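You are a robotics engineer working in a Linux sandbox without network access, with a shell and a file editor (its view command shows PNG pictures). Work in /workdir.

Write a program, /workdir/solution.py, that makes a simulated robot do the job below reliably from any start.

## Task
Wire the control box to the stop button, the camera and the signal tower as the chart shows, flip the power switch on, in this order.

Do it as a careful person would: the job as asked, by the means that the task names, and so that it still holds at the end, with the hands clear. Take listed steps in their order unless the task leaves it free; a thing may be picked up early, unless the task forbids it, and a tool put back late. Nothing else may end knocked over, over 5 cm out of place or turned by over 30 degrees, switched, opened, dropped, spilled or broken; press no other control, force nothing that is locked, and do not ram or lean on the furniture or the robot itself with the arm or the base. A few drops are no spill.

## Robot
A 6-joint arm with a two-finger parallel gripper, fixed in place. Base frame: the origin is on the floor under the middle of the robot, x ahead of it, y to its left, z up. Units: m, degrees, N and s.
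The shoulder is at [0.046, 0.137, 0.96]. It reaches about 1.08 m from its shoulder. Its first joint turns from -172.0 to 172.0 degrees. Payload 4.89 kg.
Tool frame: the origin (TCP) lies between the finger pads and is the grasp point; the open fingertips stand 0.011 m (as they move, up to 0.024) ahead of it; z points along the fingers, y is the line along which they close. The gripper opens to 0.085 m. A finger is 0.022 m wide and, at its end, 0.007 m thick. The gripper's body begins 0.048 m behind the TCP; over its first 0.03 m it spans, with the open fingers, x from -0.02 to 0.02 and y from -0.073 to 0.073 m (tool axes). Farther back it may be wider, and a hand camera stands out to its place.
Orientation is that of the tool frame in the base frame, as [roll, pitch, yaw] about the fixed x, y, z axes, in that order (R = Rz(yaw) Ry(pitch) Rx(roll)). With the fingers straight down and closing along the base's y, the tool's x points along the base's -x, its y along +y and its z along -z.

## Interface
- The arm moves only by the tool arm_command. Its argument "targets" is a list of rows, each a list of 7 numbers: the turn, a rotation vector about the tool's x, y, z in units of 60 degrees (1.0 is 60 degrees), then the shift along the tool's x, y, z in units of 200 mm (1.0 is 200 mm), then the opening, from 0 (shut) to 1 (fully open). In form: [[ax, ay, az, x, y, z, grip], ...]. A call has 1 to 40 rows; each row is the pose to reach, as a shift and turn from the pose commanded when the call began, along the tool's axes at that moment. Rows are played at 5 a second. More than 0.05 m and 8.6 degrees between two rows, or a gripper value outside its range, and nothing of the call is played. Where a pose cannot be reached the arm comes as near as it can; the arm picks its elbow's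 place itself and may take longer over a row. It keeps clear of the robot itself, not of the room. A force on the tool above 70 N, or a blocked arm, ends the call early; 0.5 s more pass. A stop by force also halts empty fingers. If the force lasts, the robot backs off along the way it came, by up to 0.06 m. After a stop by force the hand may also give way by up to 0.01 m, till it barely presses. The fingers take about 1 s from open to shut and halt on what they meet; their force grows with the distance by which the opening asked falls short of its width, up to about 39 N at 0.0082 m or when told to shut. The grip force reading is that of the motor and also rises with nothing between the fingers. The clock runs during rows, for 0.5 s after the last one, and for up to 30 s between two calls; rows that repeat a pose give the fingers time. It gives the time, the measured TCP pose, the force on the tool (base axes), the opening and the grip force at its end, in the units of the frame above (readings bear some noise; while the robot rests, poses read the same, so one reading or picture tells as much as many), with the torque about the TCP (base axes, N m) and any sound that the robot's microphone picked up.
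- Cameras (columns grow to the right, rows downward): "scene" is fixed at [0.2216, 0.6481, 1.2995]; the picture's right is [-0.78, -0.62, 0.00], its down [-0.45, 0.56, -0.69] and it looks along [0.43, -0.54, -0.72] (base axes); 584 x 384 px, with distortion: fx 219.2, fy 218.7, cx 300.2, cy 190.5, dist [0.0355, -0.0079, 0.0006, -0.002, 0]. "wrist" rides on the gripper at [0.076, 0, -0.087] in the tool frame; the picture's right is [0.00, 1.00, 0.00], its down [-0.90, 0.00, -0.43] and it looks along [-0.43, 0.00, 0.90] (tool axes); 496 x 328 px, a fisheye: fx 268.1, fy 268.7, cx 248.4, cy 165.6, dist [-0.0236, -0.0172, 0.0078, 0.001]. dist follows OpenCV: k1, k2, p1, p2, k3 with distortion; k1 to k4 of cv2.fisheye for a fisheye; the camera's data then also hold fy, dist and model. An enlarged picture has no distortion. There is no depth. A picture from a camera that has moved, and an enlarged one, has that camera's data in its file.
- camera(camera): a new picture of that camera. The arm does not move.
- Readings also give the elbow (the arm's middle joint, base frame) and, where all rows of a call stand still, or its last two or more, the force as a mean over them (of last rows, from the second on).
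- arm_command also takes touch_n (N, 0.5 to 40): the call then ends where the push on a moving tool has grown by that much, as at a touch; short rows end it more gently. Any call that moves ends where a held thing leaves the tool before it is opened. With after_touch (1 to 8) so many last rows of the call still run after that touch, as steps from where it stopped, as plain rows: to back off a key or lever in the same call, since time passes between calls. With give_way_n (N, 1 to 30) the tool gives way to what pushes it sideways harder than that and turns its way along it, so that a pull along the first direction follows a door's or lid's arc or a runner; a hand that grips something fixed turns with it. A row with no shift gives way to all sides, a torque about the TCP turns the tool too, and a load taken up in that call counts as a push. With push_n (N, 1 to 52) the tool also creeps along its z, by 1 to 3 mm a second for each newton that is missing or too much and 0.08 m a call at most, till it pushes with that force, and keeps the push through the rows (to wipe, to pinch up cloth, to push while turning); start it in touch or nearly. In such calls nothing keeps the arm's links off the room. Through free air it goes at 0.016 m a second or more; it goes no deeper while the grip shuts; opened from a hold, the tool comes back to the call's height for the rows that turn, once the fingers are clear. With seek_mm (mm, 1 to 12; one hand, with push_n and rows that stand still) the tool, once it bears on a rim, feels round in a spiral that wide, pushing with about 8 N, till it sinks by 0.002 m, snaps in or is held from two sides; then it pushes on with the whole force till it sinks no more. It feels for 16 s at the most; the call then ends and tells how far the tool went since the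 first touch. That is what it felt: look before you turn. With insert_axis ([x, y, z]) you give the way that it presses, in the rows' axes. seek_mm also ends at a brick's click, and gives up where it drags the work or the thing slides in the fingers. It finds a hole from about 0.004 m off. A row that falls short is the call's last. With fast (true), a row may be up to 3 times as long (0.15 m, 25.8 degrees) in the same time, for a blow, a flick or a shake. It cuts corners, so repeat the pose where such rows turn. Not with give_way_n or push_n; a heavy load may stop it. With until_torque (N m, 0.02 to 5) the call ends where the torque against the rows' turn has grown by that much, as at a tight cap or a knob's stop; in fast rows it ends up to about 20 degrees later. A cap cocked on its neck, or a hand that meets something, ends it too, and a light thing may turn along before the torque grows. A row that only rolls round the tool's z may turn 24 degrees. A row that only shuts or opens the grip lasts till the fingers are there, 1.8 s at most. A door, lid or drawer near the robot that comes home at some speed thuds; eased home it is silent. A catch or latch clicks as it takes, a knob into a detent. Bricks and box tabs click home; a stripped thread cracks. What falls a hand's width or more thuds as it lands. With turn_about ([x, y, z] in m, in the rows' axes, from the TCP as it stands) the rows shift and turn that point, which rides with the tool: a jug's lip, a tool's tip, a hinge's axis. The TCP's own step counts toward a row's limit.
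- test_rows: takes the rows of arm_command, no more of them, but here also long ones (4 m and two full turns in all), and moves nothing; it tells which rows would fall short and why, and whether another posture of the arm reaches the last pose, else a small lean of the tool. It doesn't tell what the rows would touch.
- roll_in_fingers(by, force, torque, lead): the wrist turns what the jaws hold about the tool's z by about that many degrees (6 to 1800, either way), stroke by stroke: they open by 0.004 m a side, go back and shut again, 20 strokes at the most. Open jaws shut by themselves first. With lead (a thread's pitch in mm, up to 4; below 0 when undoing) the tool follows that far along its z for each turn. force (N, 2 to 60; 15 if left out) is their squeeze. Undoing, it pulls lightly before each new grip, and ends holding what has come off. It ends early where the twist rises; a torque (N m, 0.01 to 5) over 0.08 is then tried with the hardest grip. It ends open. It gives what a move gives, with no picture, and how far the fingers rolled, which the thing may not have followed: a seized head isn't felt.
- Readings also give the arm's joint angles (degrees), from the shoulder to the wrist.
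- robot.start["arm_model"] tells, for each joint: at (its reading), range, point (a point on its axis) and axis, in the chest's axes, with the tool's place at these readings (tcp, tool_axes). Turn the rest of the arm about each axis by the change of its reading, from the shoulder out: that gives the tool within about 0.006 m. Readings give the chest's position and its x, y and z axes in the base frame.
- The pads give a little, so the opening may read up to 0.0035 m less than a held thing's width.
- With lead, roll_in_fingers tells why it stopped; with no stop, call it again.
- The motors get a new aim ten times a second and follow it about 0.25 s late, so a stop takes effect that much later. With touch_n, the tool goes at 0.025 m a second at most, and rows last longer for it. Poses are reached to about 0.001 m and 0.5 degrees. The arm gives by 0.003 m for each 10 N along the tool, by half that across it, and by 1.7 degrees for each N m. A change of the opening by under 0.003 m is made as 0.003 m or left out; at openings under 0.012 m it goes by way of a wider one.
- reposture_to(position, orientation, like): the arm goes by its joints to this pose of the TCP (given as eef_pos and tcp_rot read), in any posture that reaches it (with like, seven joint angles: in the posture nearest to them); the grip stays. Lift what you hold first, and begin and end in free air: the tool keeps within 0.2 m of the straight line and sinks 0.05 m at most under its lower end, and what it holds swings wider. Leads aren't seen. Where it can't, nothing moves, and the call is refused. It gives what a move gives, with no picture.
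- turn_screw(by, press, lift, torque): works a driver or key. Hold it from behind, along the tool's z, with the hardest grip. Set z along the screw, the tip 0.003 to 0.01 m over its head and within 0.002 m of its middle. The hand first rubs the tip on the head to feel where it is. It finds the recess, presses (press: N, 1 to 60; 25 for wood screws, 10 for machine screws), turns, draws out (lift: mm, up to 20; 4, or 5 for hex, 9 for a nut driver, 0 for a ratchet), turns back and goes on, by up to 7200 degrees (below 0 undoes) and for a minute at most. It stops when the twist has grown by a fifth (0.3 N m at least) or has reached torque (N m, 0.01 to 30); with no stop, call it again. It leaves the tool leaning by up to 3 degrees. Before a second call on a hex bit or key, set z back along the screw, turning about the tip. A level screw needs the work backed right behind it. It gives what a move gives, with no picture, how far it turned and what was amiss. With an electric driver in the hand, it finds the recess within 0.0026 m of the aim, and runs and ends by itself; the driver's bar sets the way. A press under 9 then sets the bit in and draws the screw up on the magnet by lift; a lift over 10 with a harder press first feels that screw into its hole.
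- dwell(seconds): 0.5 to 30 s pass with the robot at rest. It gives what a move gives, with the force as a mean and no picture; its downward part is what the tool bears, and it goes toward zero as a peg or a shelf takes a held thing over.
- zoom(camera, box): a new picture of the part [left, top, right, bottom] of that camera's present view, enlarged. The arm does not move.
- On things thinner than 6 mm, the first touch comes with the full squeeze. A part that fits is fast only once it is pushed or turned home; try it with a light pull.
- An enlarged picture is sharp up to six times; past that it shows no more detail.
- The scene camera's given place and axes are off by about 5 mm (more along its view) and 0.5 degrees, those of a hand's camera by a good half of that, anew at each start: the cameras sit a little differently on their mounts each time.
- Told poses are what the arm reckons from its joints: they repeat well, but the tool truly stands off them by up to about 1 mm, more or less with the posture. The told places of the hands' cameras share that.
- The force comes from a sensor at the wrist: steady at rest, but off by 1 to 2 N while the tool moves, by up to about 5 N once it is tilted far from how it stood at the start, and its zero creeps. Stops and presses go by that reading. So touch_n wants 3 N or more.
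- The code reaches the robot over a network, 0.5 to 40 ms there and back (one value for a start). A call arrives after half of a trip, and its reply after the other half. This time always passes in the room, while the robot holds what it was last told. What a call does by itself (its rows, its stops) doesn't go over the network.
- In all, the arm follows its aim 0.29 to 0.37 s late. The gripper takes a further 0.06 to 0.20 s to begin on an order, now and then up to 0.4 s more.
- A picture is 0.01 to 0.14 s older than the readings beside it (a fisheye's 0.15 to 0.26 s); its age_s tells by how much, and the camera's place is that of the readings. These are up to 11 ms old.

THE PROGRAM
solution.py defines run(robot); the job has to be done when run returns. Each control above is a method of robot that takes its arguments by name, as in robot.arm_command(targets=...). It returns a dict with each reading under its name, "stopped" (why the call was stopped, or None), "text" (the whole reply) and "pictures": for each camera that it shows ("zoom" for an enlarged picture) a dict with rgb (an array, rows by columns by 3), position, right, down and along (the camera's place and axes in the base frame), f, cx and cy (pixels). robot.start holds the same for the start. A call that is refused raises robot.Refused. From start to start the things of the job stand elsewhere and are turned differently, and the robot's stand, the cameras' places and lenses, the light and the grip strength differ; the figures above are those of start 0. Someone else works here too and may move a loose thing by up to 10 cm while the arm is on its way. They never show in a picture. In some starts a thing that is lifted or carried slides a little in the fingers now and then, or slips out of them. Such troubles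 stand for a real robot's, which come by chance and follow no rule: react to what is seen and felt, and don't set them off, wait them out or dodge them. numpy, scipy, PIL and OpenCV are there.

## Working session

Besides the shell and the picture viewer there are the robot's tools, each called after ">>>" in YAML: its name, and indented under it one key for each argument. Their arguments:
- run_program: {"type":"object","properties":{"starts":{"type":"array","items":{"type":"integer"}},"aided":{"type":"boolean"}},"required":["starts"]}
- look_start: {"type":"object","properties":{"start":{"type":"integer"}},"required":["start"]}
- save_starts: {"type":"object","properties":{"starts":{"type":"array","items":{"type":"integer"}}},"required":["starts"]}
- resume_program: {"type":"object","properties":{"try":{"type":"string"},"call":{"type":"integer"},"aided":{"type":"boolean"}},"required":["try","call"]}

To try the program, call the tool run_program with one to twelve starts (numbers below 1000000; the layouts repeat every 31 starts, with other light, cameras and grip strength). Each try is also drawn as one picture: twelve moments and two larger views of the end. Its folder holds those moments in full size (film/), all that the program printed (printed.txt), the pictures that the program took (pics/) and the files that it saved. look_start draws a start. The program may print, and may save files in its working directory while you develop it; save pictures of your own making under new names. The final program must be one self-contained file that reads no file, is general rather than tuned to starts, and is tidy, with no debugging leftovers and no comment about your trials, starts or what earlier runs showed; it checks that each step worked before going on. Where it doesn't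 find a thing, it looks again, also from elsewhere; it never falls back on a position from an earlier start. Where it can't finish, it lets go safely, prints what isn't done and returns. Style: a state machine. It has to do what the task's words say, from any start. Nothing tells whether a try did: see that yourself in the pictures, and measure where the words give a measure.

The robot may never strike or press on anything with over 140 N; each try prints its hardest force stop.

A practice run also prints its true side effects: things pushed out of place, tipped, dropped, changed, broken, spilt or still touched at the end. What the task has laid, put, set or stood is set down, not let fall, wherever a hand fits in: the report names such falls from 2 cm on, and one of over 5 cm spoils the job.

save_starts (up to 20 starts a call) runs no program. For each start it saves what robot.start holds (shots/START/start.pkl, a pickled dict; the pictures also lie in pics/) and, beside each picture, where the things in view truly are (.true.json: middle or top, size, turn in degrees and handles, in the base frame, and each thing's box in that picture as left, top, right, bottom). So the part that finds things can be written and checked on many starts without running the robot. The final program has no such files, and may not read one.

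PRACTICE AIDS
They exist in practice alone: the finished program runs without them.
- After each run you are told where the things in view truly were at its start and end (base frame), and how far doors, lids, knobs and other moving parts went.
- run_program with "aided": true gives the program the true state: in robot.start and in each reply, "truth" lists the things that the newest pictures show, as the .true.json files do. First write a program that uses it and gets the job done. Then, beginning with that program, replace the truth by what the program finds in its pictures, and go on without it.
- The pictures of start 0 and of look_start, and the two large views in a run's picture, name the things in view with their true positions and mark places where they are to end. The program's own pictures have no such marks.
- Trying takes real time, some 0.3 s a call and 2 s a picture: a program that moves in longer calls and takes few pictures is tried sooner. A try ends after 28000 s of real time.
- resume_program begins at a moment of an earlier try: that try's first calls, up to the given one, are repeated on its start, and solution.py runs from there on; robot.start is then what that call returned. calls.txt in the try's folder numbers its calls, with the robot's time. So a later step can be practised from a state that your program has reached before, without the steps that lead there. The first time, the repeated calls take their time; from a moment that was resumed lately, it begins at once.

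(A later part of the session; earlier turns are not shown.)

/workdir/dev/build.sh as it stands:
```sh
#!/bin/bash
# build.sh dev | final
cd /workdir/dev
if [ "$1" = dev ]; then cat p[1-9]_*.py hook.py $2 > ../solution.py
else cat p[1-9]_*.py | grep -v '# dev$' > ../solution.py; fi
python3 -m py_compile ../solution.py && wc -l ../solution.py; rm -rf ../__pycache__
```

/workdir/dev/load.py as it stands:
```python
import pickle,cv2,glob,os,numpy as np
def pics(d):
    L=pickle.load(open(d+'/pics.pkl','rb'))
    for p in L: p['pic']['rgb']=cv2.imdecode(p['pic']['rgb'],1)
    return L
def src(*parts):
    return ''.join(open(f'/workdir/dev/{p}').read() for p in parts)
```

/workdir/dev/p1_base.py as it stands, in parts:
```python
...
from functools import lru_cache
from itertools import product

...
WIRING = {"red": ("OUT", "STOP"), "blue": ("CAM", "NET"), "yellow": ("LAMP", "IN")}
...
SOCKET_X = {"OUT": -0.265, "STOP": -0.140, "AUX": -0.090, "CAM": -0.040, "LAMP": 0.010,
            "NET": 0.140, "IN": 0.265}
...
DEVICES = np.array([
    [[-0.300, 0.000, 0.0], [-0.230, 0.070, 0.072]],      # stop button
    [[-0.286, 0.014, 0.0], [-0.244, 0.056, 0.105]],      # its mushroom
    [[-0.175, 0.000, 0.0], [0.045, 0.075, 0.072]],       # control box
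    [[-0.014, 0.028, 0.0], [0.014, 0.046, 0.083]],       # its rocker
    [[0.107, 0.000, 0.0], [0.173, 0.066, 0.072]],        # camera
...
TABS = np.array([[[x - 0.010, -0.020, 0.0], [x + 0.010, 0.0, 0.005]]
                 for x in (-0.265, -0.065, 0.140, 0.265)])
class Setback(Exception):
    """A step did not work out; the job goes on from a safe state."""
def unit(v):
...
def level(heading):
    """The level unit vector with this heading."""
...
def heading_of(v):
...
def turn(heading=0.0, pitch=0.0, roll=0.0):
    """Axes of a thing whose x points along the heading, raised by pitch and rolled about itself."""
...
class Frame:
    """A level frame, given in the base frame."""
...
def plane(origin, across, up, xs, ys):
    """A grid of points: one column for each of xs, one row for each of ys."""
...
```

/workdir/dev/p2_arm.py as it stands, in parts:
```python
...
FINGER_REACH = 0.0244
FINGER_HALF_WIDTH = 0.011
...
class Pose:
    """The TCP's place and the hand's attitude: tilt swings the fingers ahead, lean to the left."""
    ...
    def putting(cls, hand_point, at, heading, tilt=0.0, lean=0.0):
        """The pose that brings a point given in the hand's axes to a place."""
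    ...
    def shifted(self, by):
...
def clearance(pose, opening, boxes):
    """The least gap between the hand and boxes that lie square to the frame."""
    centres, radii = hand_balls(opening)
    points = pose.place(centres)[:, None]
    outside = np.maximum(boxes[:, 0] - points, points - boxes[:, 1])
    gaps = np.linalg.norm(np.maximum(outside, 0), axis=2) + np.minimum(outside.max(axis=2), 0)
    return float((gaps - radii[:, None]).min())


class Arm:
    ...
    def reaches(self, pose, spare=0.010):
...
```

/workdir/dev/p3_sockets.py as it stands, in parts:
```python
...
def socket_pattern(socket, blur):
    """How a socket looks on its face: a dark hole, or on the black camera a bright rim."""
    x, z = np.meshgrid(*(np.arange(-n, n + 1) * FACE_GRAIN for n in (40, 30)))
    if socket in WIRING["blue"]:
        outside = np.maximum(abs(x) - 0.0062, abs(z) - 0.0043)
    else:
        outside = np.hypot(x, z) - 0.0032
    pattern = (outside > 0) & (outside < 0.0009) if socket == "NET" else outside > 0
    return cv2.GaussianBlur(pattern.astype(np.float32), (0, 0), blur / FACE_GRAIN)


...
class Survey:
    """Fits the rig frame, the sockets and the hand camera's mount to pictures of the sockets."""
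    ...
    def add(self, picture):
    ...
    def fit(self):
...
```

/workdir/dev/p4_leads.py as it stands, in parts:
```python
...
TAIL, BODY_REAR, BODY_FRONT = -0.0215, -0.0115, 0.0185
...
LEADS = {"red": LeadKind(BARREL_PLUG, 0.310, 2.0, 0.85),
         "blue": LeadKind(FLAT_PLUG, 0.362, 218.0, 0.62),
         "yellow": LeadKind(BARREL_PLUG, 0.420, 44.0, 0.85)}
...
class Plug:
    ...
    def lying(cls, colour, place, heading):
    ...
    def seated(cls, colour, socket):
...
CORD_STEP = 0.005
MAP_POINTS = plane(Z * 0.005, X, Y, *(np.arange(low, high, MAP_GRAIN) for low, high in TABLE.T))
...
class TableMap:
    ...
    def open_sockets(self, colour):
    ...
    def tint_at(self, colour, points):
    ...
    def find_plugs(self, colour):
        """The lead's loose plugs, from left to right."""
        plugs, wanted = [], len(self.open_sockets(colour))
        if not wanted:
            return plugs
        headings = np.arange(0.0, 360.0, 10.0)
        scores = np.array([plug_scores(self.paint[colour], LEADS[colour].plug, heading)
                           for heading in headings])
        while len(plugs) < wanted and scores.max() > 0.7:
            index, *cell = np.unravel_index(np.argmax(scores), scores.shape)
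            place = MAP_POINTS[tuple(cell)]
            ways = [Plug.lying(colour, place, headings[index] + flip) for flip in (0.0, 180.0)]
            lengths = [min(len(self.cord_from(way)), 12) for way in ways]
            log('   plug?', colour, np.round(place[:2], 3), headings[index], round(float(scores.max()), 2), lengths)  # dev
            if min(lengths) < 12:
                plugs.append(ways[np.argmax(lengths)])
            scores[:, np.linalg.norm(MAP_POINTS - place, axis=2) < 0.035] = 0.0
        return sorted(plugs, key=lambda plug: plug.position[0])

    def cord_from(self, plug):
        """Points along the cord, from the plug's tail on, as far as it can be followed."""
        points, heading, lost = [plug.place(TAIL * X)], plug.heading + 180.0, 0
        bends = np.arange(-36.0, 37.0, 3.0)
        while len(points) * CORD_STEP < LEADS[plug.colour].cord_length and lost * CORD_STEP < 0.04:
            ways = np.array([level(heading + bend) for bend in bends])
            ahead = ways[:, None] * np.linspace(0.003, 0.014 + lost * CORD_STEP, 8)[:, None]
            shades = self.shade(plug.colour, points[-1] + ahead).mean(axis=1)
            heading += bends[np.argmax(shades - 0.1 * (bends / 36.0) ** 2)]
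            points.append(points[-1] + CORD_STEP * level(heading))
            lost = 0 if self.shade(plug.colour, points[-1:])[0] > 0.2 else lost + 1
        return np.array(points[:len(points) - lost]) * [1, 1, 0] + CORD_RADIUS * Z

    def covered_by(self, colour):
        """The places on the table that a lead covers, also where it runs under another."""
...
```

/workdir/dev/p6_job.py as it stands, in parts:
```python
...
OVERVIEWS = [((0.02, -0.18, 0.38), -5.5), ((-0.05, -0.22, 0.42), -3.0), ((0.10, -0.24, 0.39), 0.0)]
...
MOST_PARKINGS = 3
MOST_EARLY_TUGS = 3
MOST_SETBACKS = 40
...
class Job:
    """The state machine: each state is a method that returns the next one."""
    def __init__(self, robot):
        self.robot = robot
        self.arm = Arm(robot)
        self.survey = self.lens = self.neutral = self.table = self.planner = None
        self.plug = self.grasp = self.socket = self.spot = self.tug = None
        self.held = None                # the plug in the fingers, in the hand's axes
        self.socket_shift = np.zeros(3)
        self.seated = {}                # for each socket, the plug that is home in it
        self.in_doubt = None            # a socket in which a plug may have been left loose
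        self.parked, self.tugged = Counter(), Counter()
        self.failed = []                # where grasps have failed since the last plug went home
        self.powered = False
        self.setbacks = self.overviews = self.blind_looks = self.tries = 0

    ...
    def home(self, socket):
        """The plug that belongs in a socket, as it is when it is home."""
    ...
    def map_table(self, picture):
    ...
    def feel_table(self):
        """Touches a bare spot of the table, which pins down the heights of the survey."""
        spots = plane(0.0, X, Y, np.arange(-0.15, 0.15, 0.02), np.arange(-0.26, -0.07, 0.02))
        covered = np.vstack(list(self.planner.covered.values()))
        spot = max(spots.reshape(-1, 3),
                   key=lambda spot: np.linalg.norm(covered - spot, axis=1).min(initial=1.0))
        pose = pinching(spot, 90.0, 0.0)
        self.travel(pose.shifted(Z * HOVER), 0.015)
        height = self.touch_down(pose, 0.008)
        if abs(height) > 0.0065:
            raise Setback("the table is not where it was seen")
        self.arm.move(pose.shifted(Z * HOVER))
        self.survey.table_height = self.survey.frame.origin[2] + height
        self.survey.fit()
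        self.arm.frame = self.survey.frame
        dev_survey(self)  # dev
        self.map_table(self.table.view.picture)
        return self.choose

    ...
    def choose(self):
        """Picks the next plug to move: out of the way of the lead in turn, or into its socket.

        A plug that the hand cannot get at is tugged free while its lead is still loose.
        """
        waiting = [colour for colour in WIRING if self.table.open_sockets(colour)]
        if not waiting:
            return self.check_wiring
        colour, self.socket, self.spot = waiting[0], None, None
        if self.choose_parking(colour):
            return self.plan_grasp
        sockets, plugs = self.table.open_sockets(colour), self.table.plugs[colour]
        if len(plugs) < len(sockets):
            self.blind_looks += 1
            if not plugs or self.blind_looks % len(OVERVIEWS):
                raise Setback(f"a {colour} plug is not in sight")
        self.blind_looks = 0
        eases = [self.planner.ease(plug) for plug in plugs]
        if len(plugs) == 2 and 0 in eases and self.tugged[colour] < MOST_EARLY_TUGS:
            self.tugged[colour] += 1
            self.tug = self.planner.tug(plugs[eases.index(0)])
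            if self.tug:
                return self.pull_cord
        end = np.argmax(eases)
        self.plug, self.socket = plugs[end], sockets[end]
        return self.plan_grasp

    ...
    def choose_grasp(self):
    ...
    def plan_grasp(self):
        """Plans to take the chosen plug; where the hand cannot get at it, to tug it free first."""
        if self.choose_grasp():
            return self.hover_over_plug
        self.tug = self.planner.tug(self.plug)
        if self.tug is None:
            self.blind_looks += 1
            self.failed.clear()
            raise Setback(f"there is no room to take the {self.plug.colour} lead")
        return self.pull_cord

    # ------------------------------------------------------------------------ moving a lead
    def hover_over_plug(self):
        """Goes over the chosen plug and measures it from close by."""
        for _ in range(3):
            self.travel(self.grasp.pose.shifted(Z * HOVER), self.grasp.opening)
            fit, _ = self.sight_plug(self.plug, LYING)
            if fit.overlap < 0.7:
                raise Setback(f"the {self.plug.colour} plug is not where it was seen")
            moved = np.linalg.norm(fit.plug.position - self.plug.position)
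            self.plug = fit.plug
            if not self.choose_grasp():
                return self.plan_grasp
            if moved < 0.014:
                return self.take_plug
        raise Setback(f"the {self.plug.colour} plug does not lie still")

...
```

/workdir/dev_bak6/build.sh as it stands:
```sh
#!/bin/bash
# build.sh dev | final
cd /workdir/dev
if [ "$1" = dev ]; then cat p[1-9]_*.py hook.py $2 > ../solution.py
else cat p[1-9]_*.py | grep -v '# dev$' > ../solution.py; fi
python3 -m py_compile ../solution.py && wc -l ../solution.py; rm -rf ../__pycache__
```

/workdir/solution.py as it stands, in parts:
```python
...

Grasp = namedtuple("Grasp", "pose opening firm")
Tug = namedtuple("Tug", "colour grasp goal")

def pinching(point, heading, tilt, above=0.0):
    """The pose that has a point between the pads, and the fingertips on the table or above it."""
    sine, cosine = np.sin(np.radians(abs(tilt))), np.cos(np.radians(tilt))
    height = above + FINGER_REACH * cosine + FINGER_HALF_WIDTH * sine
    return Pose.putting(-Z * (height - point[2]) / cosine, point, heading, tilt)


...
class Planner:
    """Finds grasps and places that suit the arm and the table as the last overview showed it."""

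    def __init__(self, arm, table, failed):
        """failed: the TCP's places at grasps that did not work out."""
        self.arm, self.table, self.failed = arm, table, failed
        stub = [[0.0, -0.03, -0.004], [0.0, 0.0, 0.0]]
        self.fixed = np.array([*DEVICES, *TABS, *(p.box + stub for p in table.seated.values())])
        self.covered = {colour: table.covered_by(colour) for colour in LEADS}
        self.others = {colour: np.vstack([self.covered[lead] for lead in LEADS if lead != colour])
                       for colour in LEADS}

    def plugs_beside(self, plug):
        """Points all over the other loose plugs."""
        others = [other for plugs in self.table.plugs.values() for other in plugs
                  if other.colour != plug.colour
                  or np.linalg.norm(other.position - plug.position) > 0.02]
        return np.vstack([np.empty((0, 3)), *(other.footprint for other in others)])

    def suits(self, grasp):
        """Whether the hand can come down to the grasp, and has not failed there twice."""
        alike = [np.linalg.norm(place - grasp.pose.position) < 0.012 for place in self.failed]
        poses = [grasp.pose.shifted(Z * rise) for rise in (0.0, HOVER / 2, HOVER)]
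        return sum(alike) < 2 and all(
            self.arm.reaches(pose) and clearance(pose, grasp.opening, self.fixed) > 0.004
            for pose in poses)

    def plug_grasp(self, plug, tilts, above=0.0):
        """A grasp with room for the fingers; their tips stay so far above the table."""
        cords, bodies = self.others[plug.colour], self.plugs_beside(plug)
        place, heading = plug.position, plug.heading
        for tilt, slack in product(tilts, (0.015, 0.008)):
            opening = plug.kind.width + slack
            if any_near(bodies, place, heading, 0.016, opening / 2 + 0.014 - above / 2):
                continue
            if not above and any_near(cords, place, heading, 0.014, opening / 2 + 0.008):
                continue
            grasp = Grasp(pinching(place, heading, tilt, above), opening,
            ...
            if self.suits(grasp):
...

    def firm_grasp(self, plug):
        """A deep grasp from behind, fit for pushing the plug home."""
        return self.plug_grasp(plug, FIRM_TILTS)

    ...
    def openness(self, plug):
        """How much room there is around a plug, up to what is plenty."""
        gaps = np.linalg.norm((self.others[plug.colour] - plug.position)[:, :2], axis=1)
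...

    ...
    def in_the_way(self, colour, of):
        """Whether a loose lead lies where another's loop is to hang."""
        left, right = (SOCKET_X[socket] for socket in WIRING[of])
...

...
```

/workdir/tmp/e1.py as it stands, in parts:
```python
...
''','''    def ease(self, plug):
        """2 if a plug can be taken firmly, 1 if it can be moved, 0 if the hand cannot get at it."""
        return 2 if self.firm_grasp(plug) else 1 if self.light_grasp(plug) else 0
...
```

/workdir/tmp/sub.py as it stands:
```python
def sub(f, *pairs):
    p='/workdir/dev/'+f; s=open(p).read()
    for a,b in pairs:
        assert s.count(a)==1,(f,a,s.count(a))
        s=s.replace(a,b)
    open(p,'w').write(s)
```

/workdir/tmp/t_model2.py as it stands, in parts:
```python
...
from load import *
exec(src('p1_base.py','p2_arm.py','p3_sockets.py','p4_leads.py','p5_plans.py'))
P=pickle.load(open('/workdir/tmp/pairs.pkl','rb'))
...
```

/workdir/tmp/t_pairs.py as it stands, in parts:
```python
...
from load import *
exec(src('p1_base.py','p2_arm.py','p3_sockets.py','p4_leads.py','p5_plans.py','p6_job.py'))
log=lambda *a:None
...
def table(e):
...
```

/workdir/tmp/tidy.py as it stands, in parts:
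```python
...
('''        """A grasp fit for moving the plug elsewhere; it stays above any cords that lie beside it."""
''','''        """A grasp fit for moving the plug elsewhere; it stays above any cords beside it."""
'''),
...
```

```bash
cd /workdir; cat > dev/p5_plans.py <<'EOF'


# --------------------------------------------------------------------------------- planning

HOVER = 0.06
CARRY_HEIGHT = 0.052
OVER_CORDS = 0.0038
FIRM_TILTS = (20.0, 25.0, 15.0, 30.0)
LOOP_DEPTH = 0.19
# Where the hand may lay a lead down, and where the rest of the lead may then come to lie.
WORK_AREA = np.array([[-0.335, -0.262], [0.415, -0.075]])
SAFE_AREA = np.array([[-0.335, -0.262], [0.415, -0.030]])
# Where the left and right plugs of a lead may wait, clear of the loops of the leads before it.
PARKING = {"blue": ((-0.070, -0.130), (0.335, -0.160)),
           "yellow": ((-0.075, -0.245), (0.385, -0.240))}

Grasp = namedtuple("Grasp", "pose opening firm")
# The two ways to move a lead: a plug is laid on a spot, or the cord is pinched and drawn to a goal.
Relay = namedtuple("Relay", "plug spot")
Tug = namedtuple("Tug", "colour grasp goal")
# A move that is to free a plug, and the plug as it will then lie; None if it stays hemmed in.
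Option = namedtuple("Option", "cost move outcome")


def pinching(point, heading, tilt, above=0.0):
    """The pose that has a point between the pads, and the fingertips on the table or above it."""
    sine, cosine = np.sin(np.radians(abs(tilt))), np.cos(np.radians(tilt))
    height = above + FINGER_REACH * cosine + FINGER_HALF_WIDTH * sine
    return Pose.putting(-Z * (height - point[2]) / cosine, point, heading, tilt)


def outside(area, points):
    points = np.asarray(points)[..., :2]
    return np.linalg.norm(points - np.clip(points, *area), axis=-1)


def within(area, points):
    return outside(area, points) == 0.0


def gap(place, points):
    """The distance on the table from a place to the nearest of some points."""
    return np.linalg.norm((np.reshape(points, (-1, 3)) - place)[:, :2], axis=1).min(initial=1.0)


def any_near(points, place, heading, along, across, beyond=-1.0):
    """Whether one of the points lies in a rectangle round a place, beyond its middle strip."""
    x, y, _ = abs((points - place) @ turn(heading)).T
    return bool(np.any((x < along) & (y < across) & (y > beyond)))


def following(plug, point, goal):
    """A loose plug as it lies after a point of its lead has been led to a goal.

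    Cords are stiff: a long stretch drags or pushes its plug like a rod, a short one carries it.
    """
    chord, rod = ((plug.position - place) * [1, 1, 0] for place in (point, goal))
    span = np.linalg.norm(chord)
    rod = span * unit(rod + 1e-9)
    after = rod + (chord - rod) * np.interp(span, (0.05, 0.25), (1.0, 0.0))
    heading = plug.heading + heading_of(after) - heading_of(chord)
    return Plug.lying(plug.colour, goal + after, heading)


class Planner:
    """Finds grasps and places that suit the arm and the table as the last overview showed it."""

    def __init__(self, arm, table, failed):
        """failed: the TCP's places at grasps that did not work out."""
        self.arm, self.table, self.failed = arm, table, failed
        stub = [[0.0, -0.03, -0.004], [0.0, 0.0, 0.0]]
        self.fixed = np.array([*DEVICES, *TABS, *(p.box + stub for p in table.seated.values())])
        self.covered = {colour: table.covered_by(colour) for colour in LEADS}
        self.others = {colour: np.vstack([self.covered[lead] for lead in LEADS if lead != colour])
                       for colour in LEADS}

    def mates(self, plug):
        """The loose plugs of the same lead, but for this one."""
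        return [other for other in self.table.plugs[plug.colour]
                if gap(plug.position, other.position) > 0.02]

    def strangers(self, plug):
        """The loose plugs of the other leads."""
        return [other for colour, plugs in self.table.plugs.items() if colour != plug.colour
                for other in plugs]

    def plugs_beside(self, plug):
        """Points all over the other loose plugs."""
        others = self.mates(plug) + self.strangers(plug)
        return np.vstack([np.empty((0, 3)), *(other.footprint for other in others)])

    def in_the_way(self, colour, of):
        """Whether a loose lead lies where another's loop is to hang."""
        left, right = (SOCKET_X[socket] for socket in WIRING[of])
        loop = [[left - 0.03, -LOOP_DEPTH], [right + 0.02, 0.0]]
        return within(np.array(loop), self.covered[colour]).sum() > 12

    # -------------------------------------------------------------------------------- grasps

    def suits(self, grasp):
        """Whether the hand can come down to the grasp, and has not failed there twice."""
        alike = [np.linalg.norm(place - grasp.pose.position) < 0.012 for place in self.failed]
        poses = [grasp.pose.shifted(Z * rise) for rise in (0.0, HOVER / 2, HOVER)]
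        return sum(alike) < 2 and all(
            self.arm.reaches(pose) and clearance(pose, grasp.opening, self.fixed) > 0.004
            for pose in poses)

    def plug_grasp(self, plug, tilts, above=0.0):
        """A grasp with room for the fingers; their tips stay so far above the table."""
        cords, bodies = self.others[plug.colour], self.plugs_beside(plug)
        place, heading = plug.position, plug.heading
        for tilt, slack in product(tilts, (0.015, 0.008)):
            opening = plug.kind.width + slack
            if any_near(bodies, place, heading, 0.016, opening / 2 + 0.014 - above / 2):
                continue
            if not above and any_near(cords, place, heading, 0.014, opening / 2 + 0.008):
                continue
            grasp = Grasp(pinching(place, heading, tilt, above), opening,
                          firm=not above and tilt in FIRM_TILTS)
            if self.suits(grasp):
                return grasp
        return None

    def firm_grasp(self, plug):
        """A deep grasp from behind, fit for pushing the plug home."""
        return self.plug_grasp(plug, FIRM_TILTS)

    def light_grasp(self, plug):
        """A grasp fit for moving the plug elsewhere; it stays above any cords beside it."""
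        top = plug.place(np.linspace([-0.009, 0.0, 0.006], [0.012, 0.0, 0.006], 8))
        if any(self.table.tint_at(lead, top).max() > 0.4 for lead in LEADS if lead != plug.colour):
            return None
        return (self.plug_grasp(plug, (5.0, -5.0))
                or self.plug_grasp(plug, (0.0, 10.0, 20.0), OVER_CORDS))

    def ease(self, plug):
        """2 if a plug can be taken firmly, 1 if it can be moved, 0 if the hand cannot get at it."""
        return 2 if self.firm_grasp(plug) else 1 if self.light_grasp(plug) else 0

    def cord_grasp(self, point, heading, avoided):
        """A pinch with the fingertips on the bare table, and none of the avoided points between."""
        covered = np.vstack(list(self.covered.values()))
        for opening in (0.016, 0.024, 0.034):
            if any_near(avoided, point, heading, 0.022, opening / 2 + 0.009):
                return None
            if not any_near(covered, point, heading, 0.013, opening / 2 + 0.009, opening / 2 - 0.002):
                grasps = (Grasp(pinching(point, heading + half_turn, tilt), opening, False)
                          for tilt in (0.0, 8.0, -8.0) for half_turn in (0.0, 180.0))
                return next(filter(self.suits, grasps), None)
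        return None

    # -------------------------------------------------------------------------------- places

    def openness(self, plug):
        """How much room there is around a plug, up to what is plenty."""
        edge = min(*(plug.position[:2] - WORK_AREA[0]), *(WORK_AREA[1] - plug.position[:2]))
        return min(0.04, gap(plug.position, self.others[plug.colour]), 0.02 + edge)

    def crowding(self, plug, others):
        """How much closer a plug lies to other plugs than suits the fingers."""
        return max(0.0, 0.05 - gap(plug.position, [other.position for other in others]))

    def harmless(self, colour, point, goals, cord_length, followers):
        """Those goals to which a point of a lead may be taken.

        So much cord must reach there from the lead's seated plug, if any, and the loose plugs that
        follow must not be pushed towards the table's edges or the devices.
        """
        tails = [plug.place(TAIL * X) for plug in self.table.seated.values() if plug.colour == colour]
        return [goal for goal in goals[within(WORK_AREA, goals)]
                if all(np.linalg.norm(goal - tail) < cord_length - 0.04 for tail in tails)
                and all(outside(SAFE_AREA, following(plug, point, goal).position)
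                        < outside(SAFE_AREA, plug.position) + 0.003 for plug in followers)]

    def spots(self, plug, around, heading, followers):
        """The plug as it could be laid down round a place."""
        steps = np.arange(-0.15, 0.151, 0.015)
        places = plane(np.array([*around[:2], 0.0]), X, Y, steps, steps).reshape(-1, 3)
        length = LEADS[plug.colour].cord_length
        return [Plug.lying(plug.colour, place, heading)
                for place in self.harmless(plug.colour, plug.position, places, length, followers)]

    def handy(self, spot):
        """Whether a plug can be laid on a spot, and taken firmly from there."""
        over = pinching(spot.position, spot.heading, 15.0).shifted(Z * HOVER)
        return self.arm.reaches(over, 0.0) and self.firm_grasp(spot)

    def spot_near(self, plug, wanted, heading):
        """A handy spot for a plug near a wanted place, which leaves room at its other end too."""
        mates, strangers = self.mates(plug), self.strangers(plug)

        def cost(spot):
            ends = [following(mate, plug.position, spot.position) for mate in mates]
            return (np.linalg.norm(spot.position[:2] - wanted[:2]) - 4.0 * self.openness(spot)
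                    + 3.0 * sum(self.crowding(end, strangers) for end in ends))

        spots = sorted(self.spots(plug, wanted, heading, mates), key=cost)
        return next(filter(self.handy, spots), None)

    # ------------------------------------------------------------------------ freeing a plug

    def relays(self, plug):
        """Options to shift a plug by laying the other plug of its lead elsewhere."""
        for handle in filter(self.ease, self.mates(plug)):
            for spot in self.spots(handle, handle.position, handle.heading, [plug]):
                moved = following(plug, handle.position, spot.position)
                cost = (0.15 * gap(handle.position, spot.position) + 0.04 - self.openness(spot)
                        - self.openness(moved))
                if gap(plug.position, moved.position) > 0.02:
                    yield Option(cost, Relay(handle, spot), moved)

    def doubles_back(self, colour, stretch, bight):
        """Whether a cord comes back so close to a stretch of it; it might snare a finger."""
        chord = stretch[0] - stretch[-1]
        own = self.covered[colour]
        own = own[np.linalg.norm((own[:, None] - stretch)[..., :2], axis=2).min(axis=1) > 0.008]
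        return any_near(own, stretch.mean(axis=0), heading_of(chord), 0.02, bight)

    def pinches(self, plug, avoided, bight):
        """Where a plug's cord can be pinched: the point, the cord from the plug to it, the grasp."""
        cord, length = self.table.cord_from(plug), LEADS[plug.colour].cord_length
        spare = 0.12 if len(self.table.open_sockets(plug.colour)) == 1 else 0.03
        for index in range(5, min(len(cord) - 2, int((length - spare) / CORD_STEP)), 2):
            if not self.doubles_back(plug.colour, cord[index - 5:index + 6], bight):
                along = heading_of(cord[index - 2] - cord[index + 2])
                grasp = self.cord_grasp(cord[index], along, avoided)
                if grasp:
                    yield cord[index], index * CORD_STEP, grasp

    def tugs(self, plug, avoided, bight):
        """Options to shift a plug by its cord; other cords between the fingers come along."""
        colour, bodies = plug.colour, self.plugs_beside(plug)
        shifts = np.array([level(heading) * length for heading in np.arange(0.0, 360.0, 30.0)
                           for length in (0.04, 0.07, 0.10, 0.14)])
        for point, stretch, grasp in self.pinches(plug, avoided, bight):
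            jaws = point, grasp.pose.heading, 0.013, grasp.opening / 2
            caught = [other for other in self.strangers(plug)
                      if any_near(self.covered[other.colour], *jaws)]
            followers, rest = [plug, *self.mates(plug), *caught], LEADS[colour].cord_length - stretch
            for goal in self.harmless(colour, point, point + shifts, rest, followers):
                moved = following(plug, point, goal)
                crowding = self.crowding(moved, [following(end, point, goal) for end in caught])
                cost = (0.15 * gap(point, goal) + 0.1 * stretch + crowding - self.openness(moved))
                if gap(plug.position, moved.position) > 0.02 and gap(goal, bodies) > 0.025:
                    tug = Tug(colour, grasp, grasp.pose.shifted(goal - point))
                    yield Option(cost, tug, moved if crowding < 0.015 else None)

    def feasible(self, move):
        return self.arm.reaches(move.goal) if isinstance(move, Tug) else self.handy(move.spot)

    def freeing(self, plug, surely=False):
        """A move that frees a plug. Failing that, unless it must do so surely, one that may help."""
        wired = [self.covered[colour] for colour in LEADS
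                 if colour != plug.colour and len(self.table.open_sockets(colour)) < 2]
        fewest = np.vstack([self.plugs_beside(plug), *wired])
        neighbours = [other for other in self.strangers(plug) if self.crowding(plug, [other])]
        kinds = [chain(self.relays(plug), self.tugs(plug, self.others[plug.colour], 0.03)),
                 chain(*map(self.relays, neighbours)),
                 self.tugs(plug, fewest, 0.03)]
        doubtful = []
        for kind in kinds:
            options = sorted(kind, key=lambda option: option.cost)[:120]
            options = [option for option in options if self.feasible(option.move)]
            for good_enough in (self.firm_grasp, self.light_grasp):
                for option in options:
                    if option.outcome and good_enough(option.outcome):
                        log('   sure', kinds.index(kind), good_enough.__name__, np.round(option.outcome.position[:2], 3))  # dev
                        return option.move
            doubtful += options[:1]
        if surely:
            return None
        doubtful = doubtful or sorted(self.tugs(plug, fewest, 0.0), key=lambda option: option.cost)
        log('   doubtful', doubtful and doubtful[0].outcome and np.round(doubtful[0].outcome.position[:2], 3))  # dev
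        return next((option.move for option in doubtful if self.feasible(option.move)), None)
EOF
cd tmp; cat > e4.py <<'EOF'
from sub import sub
sub('p1_base.py',("from itertools import product","from itertools import chain, product"))
sub('p4_leads.py',
("scores.max() > 0.7:","scores.max() > 0.85:"),
('''    def cord_from(self, plug):
''','''    def correct(self, plug):
        """Puts a plug that was measured from close by in the place of the nearest one."""
        plugs = self.plugs[plug.colour]
        plugs[np.argmin([np.linalg.norm(old.position - plug.position) for old in plugs])] = plug

    def lost_end(self, colour):
        """A stand-in for a plug that is out of sight; it lies where its cord is last seen."""
        painted = self.paint[colour] > 0.5
        if not painted.any():
            raise Setback(f"the {colour} lead is not in sight")
        pieces, _ = ndimage.label(ndimage.binary_dilation(painted, iterations=4))
        cord = pieces == np.argmax(np.bincount(pieces[painted]))
        known = [plug for plug in (*self.plugs[colour], *self.seated.values())
                 if plug.colour == colour]
        away = np.linalg.norm(MAP_POINTS - (known[0].position if known else 0.0), axis=2)
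        reached = front = cord & (away == away[cord].min())
        while front.any():
            end = MAP_POINTS[front][0]
            front = ndimage.binary_dilation(reached, mask=cord) & ~reached
            reached = reached | front
        near, last = (MAP_POINTS[painted & (np.linalg.norm(MAP_POINTS - end, axis=2) < radius)]
                      .mean(axis=0) for radius in (0.04, 0.014))
        return Plug.lying(colour, last - TAIL * unit(last - near + 1e-9), heading_of(last - near))

    def cord_from(self, plug):
'''))
sub('p6_job.py',
("MOST_EARLY_TUGS = 3","MOST_EARLY_MOVES = 4"),
("self.parked, self.tugged = Counter(), Counter()","self.parked, self.freed = Counter(), Counter()"),
('''        spot = max(spots.reshape(-1, 3),
                   key=lambda spot: np.linalg.norm(covered - spot, axis=1).min(initial=1.0))
        pose = pinching(spot, 90.0, 0.0)
''','''        pose = pinching(max(spots.reshape(-1, 3), key=lambda spot: gap(spot, covered)), 90.0, 0.0)
'''),
('''        A plug that the hand cannot get at is tugged free while its lead is still loose.
''','''        A lead's left plug goes in first. A plug that the hand cannot get at is freed beforehand,
        while its lead is still loose, and one that stays out of sight is drawn in by its lead.
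'''),
('''            if not plugs or self.blind_looks % len(OVERVIEWS):
                raise Setback(f"a {colour} plug is not in sight")
        self.blind_looks = 0
        eases = [self.planner.ease(plug) for plug in plugs]
        if len(plugs) == 2 and 0 in eases and self.tugged[colour] < MOST_EARLY_TUGS:
            self.tugged[colour] += 1
            self.tug = self.planner.tug(plugs[eases.index(0)])
            if self.tug:
                return self.pull_cord
        end = np.argmax(eases)
''','''            if self.blind_looks % len(OVERVIEWS):
                raise Setback(f"a {colour} plug is not in sight")
            return self.free(self.table.lost_end(colour))
        self.blind_looks = 0
        eases = [self.planner.ease(plug) for plug in plugs]
        if len(plugs) == 2 and 0 in eases and self.freed[colour] < MOST_EARLY_MOVES:
            self.freed[colour] += 1
            move = self.planner.freeing(plugs[eases.index(0)], surely=eases[0] > 0)
            if move:
                return self.begin(move)
        end = 0 if eases[0] else np.argmax(eases)
'''),
('''        """Plans to take the chosen plug; where the hand cannot get at it, to tug it free first."""
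        if self.choose_grasp():
            return self.hover_over_plug
        self.tug = self.planner.tug(self.plug)
        if self.tug is None:
            self.blind_looks += 1
            self.failed.clear()
            raise Setback(f"there is no room to take the {self.plug.colour} lead")
        return self.pull_cord
''','''        """Plans to take the chosen plug; where the hand cannot get at it, to free it first."""
        return self.hover_over_plug if self.choose_grasp() else self.free(self.plug)

    def free(self, plug):
        move = self.planner.freeing(plug)
        if move is None:
            self.blind_looks += 1
            self.failed.clear()
            raise Setback(f"there is no room to take the {plug.colour} lead")
        return self.begin(move)

    def begin(self, move):
        """The state with which a planned move begins."""
        if isinstance(move, Tug):
            self.tug = move
            return self.pull_cord
        self.plug, self.spot, self.socket = *move, None
        log('   relay', self.plug.colour, np.round(self.plug.position, 3), np.round(self.spot.position, 3))  # dev
        return self.plan_grasp
'''),
('''            self.plug = fit.plug
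            if not self.choose_grasp():
''','''            self.plug = fit.plug
            self.table.correct(fit.plug)
            if not self.choose_grasp():
'''))
EOF
python3 e4.py; cd ..; grep -n '.\{101,\}' dev/p[1-6]*.py | grep -v '# dev$'; grep -n 'gaps\|gap\b' dev/p[12346]*.py
cat > tmp/t_plan2.py <<'EOF'
# next move for saved overviews
import sys,time,fnmatch;sys.path[:0]=['/workdir/dev','/workdir/tmp']
from load import *
exec(src('p1_base.py','p2_arm.py','p3_sockets.py','p4_leads.py','p5_plans.py','p6_job.py'))
notes=[]
log=lambda *a:notes.append(' '.join(map(str,a))) if a[0].strip() in('sure','doubtful') else None;dev_map=lambda j:None
def job(e):
    d,n,(o,yaw,m),pic,seated,_=e
    i=int(d.split('start')[1]);F=Frame(o,yaw)
    class R: start=pickle.load(open(f'/workdir/shots/{i%31}/start.pkl','rb'))
    j=Job(R);j.survey=Survey(F);j.survey.mount=m;j.arm.frame=F
    j.seated={s:j.home(s) for s in seated}
    j.map_table(pic); return j
r=lambda p:'(%d,%d)'%tuple(p[:2]*1e3)
if __name__=='__main__':
  seen=set()
  for e in pickle.load(open('/workdir/tmp/ov.pkl','rb')):
    d,n=e[:2]
    if not any(fnmatch.fnmatch(f'{d}#{n}',a) for a in sys.argv[1:] if a[0]!='-'): continue
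    if '-first' in sys.argv:
        k=int(d.split('start')[1])%31
        if k in seen: continue
        seen.add(k)
    if '-tug' in sys.argv and not any(l.startswith('   tug') for l in e[5]): continue
    j=job(e);notes.clear()
    out=''.join(c[0]+''.join('tLF'[j.planner.ease(p)] for p in j.table.plugs[c])+' ' for c in LEADS)
    t=time.time(); j.blind_looks=2
    try:
        st=j.choose()
        while st.__name__=='plan_grasp': st=st()
    except Setback as ex: print(d,n,out,ex);continue
    if st.__name__=='pull_cord': w=f'TUG {j.tug.colour} {r(j.tug.grasp.pose.position)}->{r(j.tug.goal.position)} w{j.tug.grasp.opening}'
    elif j.plug: w=f'{j.plug.colour} {r(j.plug.position)}->{j.socket or r(j.spot.position)}'
    else: w=st.__name__
    print(d[:3]+d[9:],n,out,w,*notes,f'{time.time()-t:.1f}s')
EOF
python3 tmp/t_plan2.py '022_start36#*' 2>&1 | head -14
```

```text
dev/p5_plans.py:146:            if not any_near(covered, point, heading, 0.013, opening / 2 + 0.009, opening / 2 - 0.002):
dev/p5_plans.py:169:        tails = [plug.place(TAIL * X) for plug in self.table.seated.values() if plug.colour == colour]
dev/p5_plans.py:220:        """Where a plug's cord can be pinched: the point, the cord from the plug to it, the grasp."""
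dev/p5_plans.py:239:            followers, rest = [plug, *self.mates(plug), *caught], LEADS[colour].cord_length - stretch
dev/p5_plans.py:252:        """A move that frees a plug. Failing that, unless it must do so surely, one that may help."""
dev/p1_base.py:198:    gap = (mark_b - mark_a)[:2]
dev/p1_base.py:199:    for height in np.roots([spread @ spread, 2 * spread @ offset, offset @ offset - gap @ gap]):
dev/p1_base.py:201:            yaw = heading_of(spread * height.real + offset) - heading_of(gap)
dev/p2_arm.py:98:    """The least gap between the hand and boxes that lie square to the frame."""
dev/p2_arm.py:102:    gaps = np.linalg.norm(np.maximum(outside, 0), axis=2) + np.minimum(outside.max(axis=2), 0)
dev/p2_arm.py:103:    return float((gaps - radii[:, None]).min())
dev/p4_leads.py:163:    def gaps(change, among):
dev/p4_leads.py:170:        return np.hstack([weight * np.arctan(gaps(change, among) / tolerance), change])
dev/p4_leads.py:174:        near = pixels[gaps(change, pixels) < reach]
dev/p6_job.py:215:        pose = pinching(max(spots.reshape(-1, 3), key=lambda spot: gap(spot, covered)), 90.0, 0.0)
02236 18 rLt btF yFt  TUG yellow (106,-55)->(141,-116) w0.016    sure 0 firm_grasp [ 0.202 -0.093] 0.3s
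02236 37 rLt btF yFL  yellow (120,-111)->(384,-240) 0.0s
02236 53 rLt btF yFF  blue (210,-143)->(334,-160) 0.0s
02236 69 rLt bLF yFF  red (-289,-65)->(-305,-215)    sure 0 firm_grasp [ 0.011 -0.05 ] 0.2s
02236 83 rFt bFF yFF  TUG red (-124,-77)->(-124,-177) w0.016    sure 0 firm_grasp [-0.036 -0.125] 0.2s
02236 97 rF bFF yFF  red (-197,-115)->(-123,-115)    sure 0 firm_grasp [-0.315 -0.124] 0.3s
02236 100 rF bFF yFF  red (-197,-113)->(-123,-113)    sure 0 firm_grasp [-0.315 -0.124] 0.3s
02236 103 rF bFF yFF  red (-201,-113)->(-127,-113)    sure 0 firm_grasp [-0.314 -0.125] 0.3s
02236 130 r bFF yFF  TUG red (-353,-96)->(-283,-96) w0.016    sure 0 firm_grasp [-0.314 -0.132] 0.1s
02236 138 r bFF yFF  TUG red (-353,-97)->(-283,-97) w0.016    sure 0 firm_grasp [-0.315 -0.132] 0.1s
02236 146 r bFF yFF  TUG red (-353,-97)->(-283,-97) w0.016    sure 0 firm_grasp [-0.315 -0.131] 0.1s
02236 156 r bFF yFF  TUG red (-351,-98)->(-281,-98) w0.016    sure 0 firm_grasp [-0.315 -0.13 ] 0.1s
02236 168 r bFF yFF  TUG red (-352,-100)->(-282,-100) w0.016    sure 0 firm_grasp [-0.316 -0.133] 0.1s
02236 178 r bFF yFF  TUG red (-350,-99)->(-280,-99) w0.016    sure 0 firm_grasp [-0.316 -0.13 ] 0.1s
```

```bash
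cd /workdir; (python3 tmp/t_plan2.py '*' -first > tmp/first.txt 2>&1 &) ; python3 tmp/t_plan2.py '*' -tug 2>&1 | grep -v '^02236 [1-9][0-9][0-9]' | sed 's/_grasp//;s/  */ /g' > tmp/tugs.txt; wc -l tmp/tugs.txt; cat tmp/tugs.txt | awk '!s[$1]++ || /doubtful|room|sure [12]|sight/' ; echo; sed 's/_grasp//;s/  */ /g' tmp/first.txt
```

```text
85 tmp/tugs.txt
0130 43 rL bFF yFF blue (248,-79)->(334,-145) 0.0s
01413 110 r btF ytF yellow (394,-245)->(354,-240) 0.0s
01425 18 rtt bFt yFF TUG red (-209,-23)->(-139,-144) w0.016 sure 0 firm [-0.27 -0.113] 0.2s
01514 162 r b ytF TUG yellow (-40,-221)->(-40,-121) w0.016 sure 0 light [-0.082 -0.142] 0.6s
01524 99 r btL yFF TUG blue (188,-45)->(258,-166) w0.016 sure 0 firm [ 0.029 -0.084] 0.3s
01529 82 rt btt yLF TUG blue (191,-52)->(156,-112) w0.016 sure 0 firm [ 0.205 -0.103] 0.2s
0155 18 rLt btF yFt TUG yellow (107,-55)->(142,-116) w0.016 sure 0 firm [ 0.202 -0.091] 0.3s
01715 162 r bFF yFt TUG yellow (272,-71)->(237,-132) w0.016 sure 0 firm [ 0.321 -0.102] 0.4s
01724 99 r btL yFF TUG blue (190,-44)->(260,-166) w0.016 sure 0 firm [ 0.03 -0.086] 0.3s
01725 18 rtt bFt yFF TUG red (-209,-23)->(-139,-145) w0.016 sure 0 firm [-0.27 -0.113] 0.2s
01729 18 rFL bLt yFF blue (-205,-51)->(-220,-186) sure 0 firm [ 0.16 -0.053] 0.3s
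01730 18 rtt bFF yFF TUG red (-165,-61)->(-165,-101) w0.016 sure 0 firm [-0.212 -0.102] 0.2s
0175 18 rLt btF yFt TUG yellow (107,-55)->(142,-116) w0.016 sure 0 firm [ 0.202 -0.091] 0.3s
01915 211 r btF ytF yellow (394,-241)->(339,-225) 0.0s
01919 138 r btF ytF yellow (392,-241)->(339,-225) 0.0s
01924 109 r btL yFF TUG blue (80,-31)->(80,-101) w0.016 sure 0 firm [-0.051 -0.091] 0.4s
01925 18 rtt bFt yFF TUG red (-204,-24)->(-134,-145) w0.016 sure 0 firm [-0.271 -0.108] 0.2s
01929 18 rFL bLt yFF blue (-205,-51)->(-220,-186) sure 0 firm [ 0.16 -0.053] 0.3s
0193 98 rt bFF yFF TUG red (-128,-95)->(-178,-181) w0.016 sure 0 firm [-0.258 -0.084] 0.1s
0193 108 rt bFF yFF TUG red (-133,-105)->(-133,-175) w0.016 doubtful [-0.22 -0.076] 0.1s
0193 117 rt bFF yFF TUG red (-133,-105)->(-133,-175) w0.016 doubtful [-0.22 -0.076] 0.1s
0193 126 rt bFF yFF TUG red (-133,-105)->(-133,-175) w0.016 doubtful [-0.22 -0.076] 0.1s
01930 18 rtt bFF yFF TUG red (-165,-61)->(-165,-101) w0.016 sure 0 firm [-0.212 -0.102] 0.2s
0195 18 rLt btF yFt TUG yellow (104,-56)->(139,-117) w0.016 sure 0 firm [ 0.202 -0.091] 0.3s
0199 40 rFL btt yFt yellow (-205,-163)->(-146,-164) sure 0 firm [ 0.324 -0.141] 0.6s
02234 40 rtF bFF yFF TUG red (9,-57)->(79,-178) w0.016 sure 0 firm [-0.104 -0.094] 0.3s
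02236 18 rLt btF yFt TUG yellow (106,-55)->(141,-116) w0.016 sure 0 firm [ 0.202 -0.093] 0.3s
02242 40 rFt bFF yFF TUG red (-36,-58)->(-36,-128) w0.016 sure 0 firm [ 0.037 -0.101] 0.2s
02244 109 r btF ytF yellow (394,-243)->(354,-240) 0.0s
02244 169 r btt yt TUG blue (124,-193)->(104,-159) w0.034 doubtful None 0.0s
02244 179 r btt yt TUG blue (124,-194)->(104,-159) w0.034 doubtful None 0.0s
02244 189 r btt yt TUG blue (124,-194)->(89,-174) w0.034 doubtful None 0.0s
02244 199 r btt yt TUG blue (124,-194)->(89,-174) w0.034 doubtful None 0.0s
02244 212 r btt yt TUG blue (126,-194)->(106,-159) w0.034 doubtful None 0.0s
02244 222 r btt yt TUG blue (134,-194)->(99,-174) w0.034 doubtful None 0.0s
02244 232 r btt yt TUG blue (144,-192)->(109,-172) w0.034 doubtful None 0.0s
02244 242 r btt yt TUG blue (144,-193)->(109,-173) w0.034 doubtful None 0.0s
02244 252 r btt yt TUG blue (164,-190)->(94,-190) w0.034 sure 2 firm [ 0.008 -0.197] 0.0s
02244 262 r btt yt TUG blue (174,-190)->(104,-190) w0.024 sure 2 firm [ 0.008 -0.196] 0.1s
02244 272 r btt yt TUG blue (154,-191)->(134,-157) w0.034 doubtful None 0.0s
02244 286 r btt yt TUG blue (182,-87)->(122,-122) w0.024 sure 2 firm [ 0.019 -0.125] 0.1s
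02245 181 r b ytF TUG yellow (-32,-218)->(-32,-118) w0.016 sure 0 light [-0.074 -0.14 ] 0.6s
02246 40 rtF bFF yLF TUG red (-177,-74)->(-177,-114) w0.016 sure 0 firm [-0.224 -0.11 ] 0.3s
02255 109 r btL yFF TUG blue (80,-31)->(80,-101) w0.016 sure 0 firm [-0.051 -0.091] 0.4s
02256 18 rtt bFt yFF TUG red (-205,-21)->(-135,-143) w0.016 sure 0 firm [-0.271 -0.107] 0.2s
02260 18 rFL bLt yFF blue (-205,-51)->(-235,-156) sure 0 firm [ 0.154 -0.052] 0.3s
02261 18 rFt bFF yFF TUG red (96,-52)->(131,-113) w0.016 sure 0 firm [ 0.181 -0.111] 0.3s

0130 18 rFF bFF yFF blue (248,-79)->(334,-145) 0.0s
0141 18 rFF bFF yFF blue (182,-91)->(334,-145) 0.0s
01413 18 rFF bFF yFF blue (164,-183)->(349,-130) 0.0s
01419 18 rFF bFF yFF yellow (240,-111)->(384,-240) 0.0s
01425 18 rtt bFt yFF TUG red (-209,-23)->(-139,-144) w0.016 sure 0 firm [-0.27 -0.113] 0.2s
01511 18 rFt bFF yFF blue (210,-195)->(334,-160) 0.0s
01514 18 rFL bFF yFF blue (248,-73)->(364,-160) 0.0s
01515 18 rtF bFF yFt blue (260,-183)->(334,-160) 0.0s
0152 18 rFF bFF yFF blue (170,-167)->(334,-160) 0.0s
01524 18 rFL btL yFF red (-305,-69)->OUT 0.0s
01526 18 rFF bFF yFF blue (230,-139)->(349,-130) 0.0s
01527 18 rLt bFF yFF yellow (192,-91)->(384,-240) 0.0s
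01529 18 rFL bLt yFF blue (-205,-51)->(-220,-186) sure 0 firm [ 0.16 -0.053] 0.3s
0153 18 rtF bFF yFF blue (244,-183)->(334,-160) 0.0s
0154 18 rFt bFL yFF blue (116,-153)->(334,-145) 0.0s
0155 18 rLt btF yFt TUG yellow (107,-55)->(142,-116) w0.016 sure 0 firm [ 0.202 -0.091] 0.3s
0157 18 rtL bFF yFF blue (112,-135)->(334,-160) 0.0s
01610 18 rFF bFF yFF blue (204,-157)->(319,-145) 0.0s
01612 18 rFF bFF yFF blue (220,-141)->(334,-160) 0.0s
01616 18 rtF bFF yFF yellow (262,-229)->(384,-240) 0.0s
01617 18 rFF bFF yFF yellow (172,-191)->(384,-240) 0.0s
01618 18 rFF bFF yFF yellow (190,-231)->(384,-240) 0.0s
01620 18 rFt bFF yFF blue (134,-95)->(334,-160) 0.0s
01621 18 rFF bFF yFF red (-211,-91)->OUT 0.0s
01622 20 rFt bFF yFF yellow (174,-55)->(384,-240) 0.0s
01623 18 rtF bFF yFF blue (188,-191)->(349,-190) 0.0s
0166 20 rFF bFF yFF blue (208,-159)->(334,-160) 0.0s
0168 20 rFF bFF yFF blue (230,-173)->(334,-160) 0.0s
0169 18 rFL btF yFF yellow (178,-109)->(384,-240) 0.0s
01728 18 rFF bFF yFF yellow (316,-163)->(384,-240) 0.0s
01730 18 rtt bFF yFF TUG red (-165,-61)->(-165,-101) w0.016 sure 0 firm [-0.212 -0.102] 0.2s
```

```bash
cd /workdir/tmp; cat > e5.py <<'EOF'
from sub import sub
sub('p2_arm.py',
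("""    outside = np.maximum(boxes[:, 0] - points, points - boxes[:, 1])
    gaps = np.linalg.norm(np.maximum(outside, 0), axis=2) + np.minimum(outside.max(axis=2), 0)
""","""    beyond = np.maximum(boxes[:, 0] - points, points - boxes[:, 1])
    gaps = np.linalg.norm(np.maximum(beyond, 0), axis=2) + np.minimum(beyond.max(axis=2), 0)
"""))
sub('p1_base.py',
("    gap = (mark_b - mark_a)[:2]\n","    apart = (mark_b - mark_a)[:2]\n"),
("    for height in np.roots([spread @ spread, 2 * spread @ offset, offset @ offset - gap @ gap]):",
 "    powers = [spread @ spread, 2 * spread @ offset, offset @ offset - apart @ apart]\n    for height in np.roots(powers):"),
("heading_of(gap)","heading_of(apart)"))
sub('p3_sockets.py',
("outside = np.maximum(abs(x)","beyond = np.maximum(abs(x)"),
("outside = np.hypot(x, z)","beyond = np.hypot(x, z)"),
("(outside > 0) & (outside < 0.0009) if socket == \"NET\" else outside > 0","(beyond > 0) & (beyond < 0.0009) if socket == \"NET\" else beyond > 0"))
sub('p5_plans.py',
("""        for opening in (0.016, 0.024, 0.034):
            if any_near(avoided, point, heading, 0.022, opening / 2 + 0.009):
                return None
            if not any_near(covered, point, heading, 0.013, opening / 2 + 0.009, opening / 2 - 0.002):
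                grasps = (Grasp(pinching(point, heading + half_turn, tilt), opening, False)
""","""        for half in (0.008, 0.012, 0.017):
            if any_near(avoided, point, heading, 0.022, half + 0.009):
                return None
            if not any_near(covered, point, heading, 0.013, half + 0.009, beyond=half - 0.002):
                grasps = (Grasp(pinching(point, heading + half_turn, tilt), 2 * half, False)
"""),
("""        tails = [plug.place(TAIL * X) for plug in self.table.seated.values() if plug.colour == colour]
""","""        seated = self.table.seated.values()
        tails = [plug.place(TAIL * X) for plug in seated if plug.colour == colour]
"""),
('''"""Where a plug's cord can be pinched: the point, the cord from the plug to it, the grasp."""''',
 '''"""Where a plug's cord can be pinched: each point, its way from the plug, and the grasp."""'''),
("""            followers, rest = [plug, *self.mates(plug), *caught], LEADS[colour].cord_length - stretch
""","""            followers = [plug, *self.mates(plug), *caught]
            rest = LEADS[colour].cord_length - stretch
"""),
("cost = (0.15 * gap(point, goal) + 0.1 * stretch + crowding - self.openness(moved))","cost = 0.15 * gap(point, goal) + 0.1 * stretch + crowding - self.openness(moved)"),
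('''        """A move that frees a plug. Failing that, unless it must do so surely, one that may help."""
''','''        """A move that frees a plug; else, unless it has to do so surely, one that may help.

        The kinds of moves, best first: of its lead alone, of a plug that lies beside it, of the
        lead's other plug so that this can serve as a handle, and of several cords together.
        """
'''),
("""        kinds = [chain(self.relays(plug), self.tugs(plug, self.others[plug.colour], 0.03)),
                 chain(*map(self.relays, neighbours)),
""","""        stuck = [mate for mate in self.mates(plug) if not self.ease(mate)]
        kinds = [chain(self.relays(plug), self.tugs(plug, self.others[plug.colour], 0.03)),
                 chain(*map(self.relays, neighbours)),
                 chain(*(self.tugs(mate, self.others[plug.colour], 0.03) for mate in stuck)),
"""))
EOF
python3 e5.py; cd ..; grep -n '.\{101,\}' dev/p[1-6]*.py | grep -v '# dev$'; python3 tmp/t_plan2.py '022_start44#169' '022_start44#286' '019_start3#108'; dev/build.sh dev
```

```text
0193 108 rt bFF yFF  TUG red (-133,-105)->(-133,-175) w0.016    doubtful [-0.22  -0.076] 0.1s
02244 169 r btt yt  TUG blue (363,-200)->(302,-165) w0.016    sure 2 firm_grasp [ 0.392 -0.106] 0.1s
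02244 286 r btt yt  TUG blue (182,-87)->(122,-122) w0.024    sure 3 firm_grasp [ 0.019 -0.125] 0.1s
1815 ../solution.py
```

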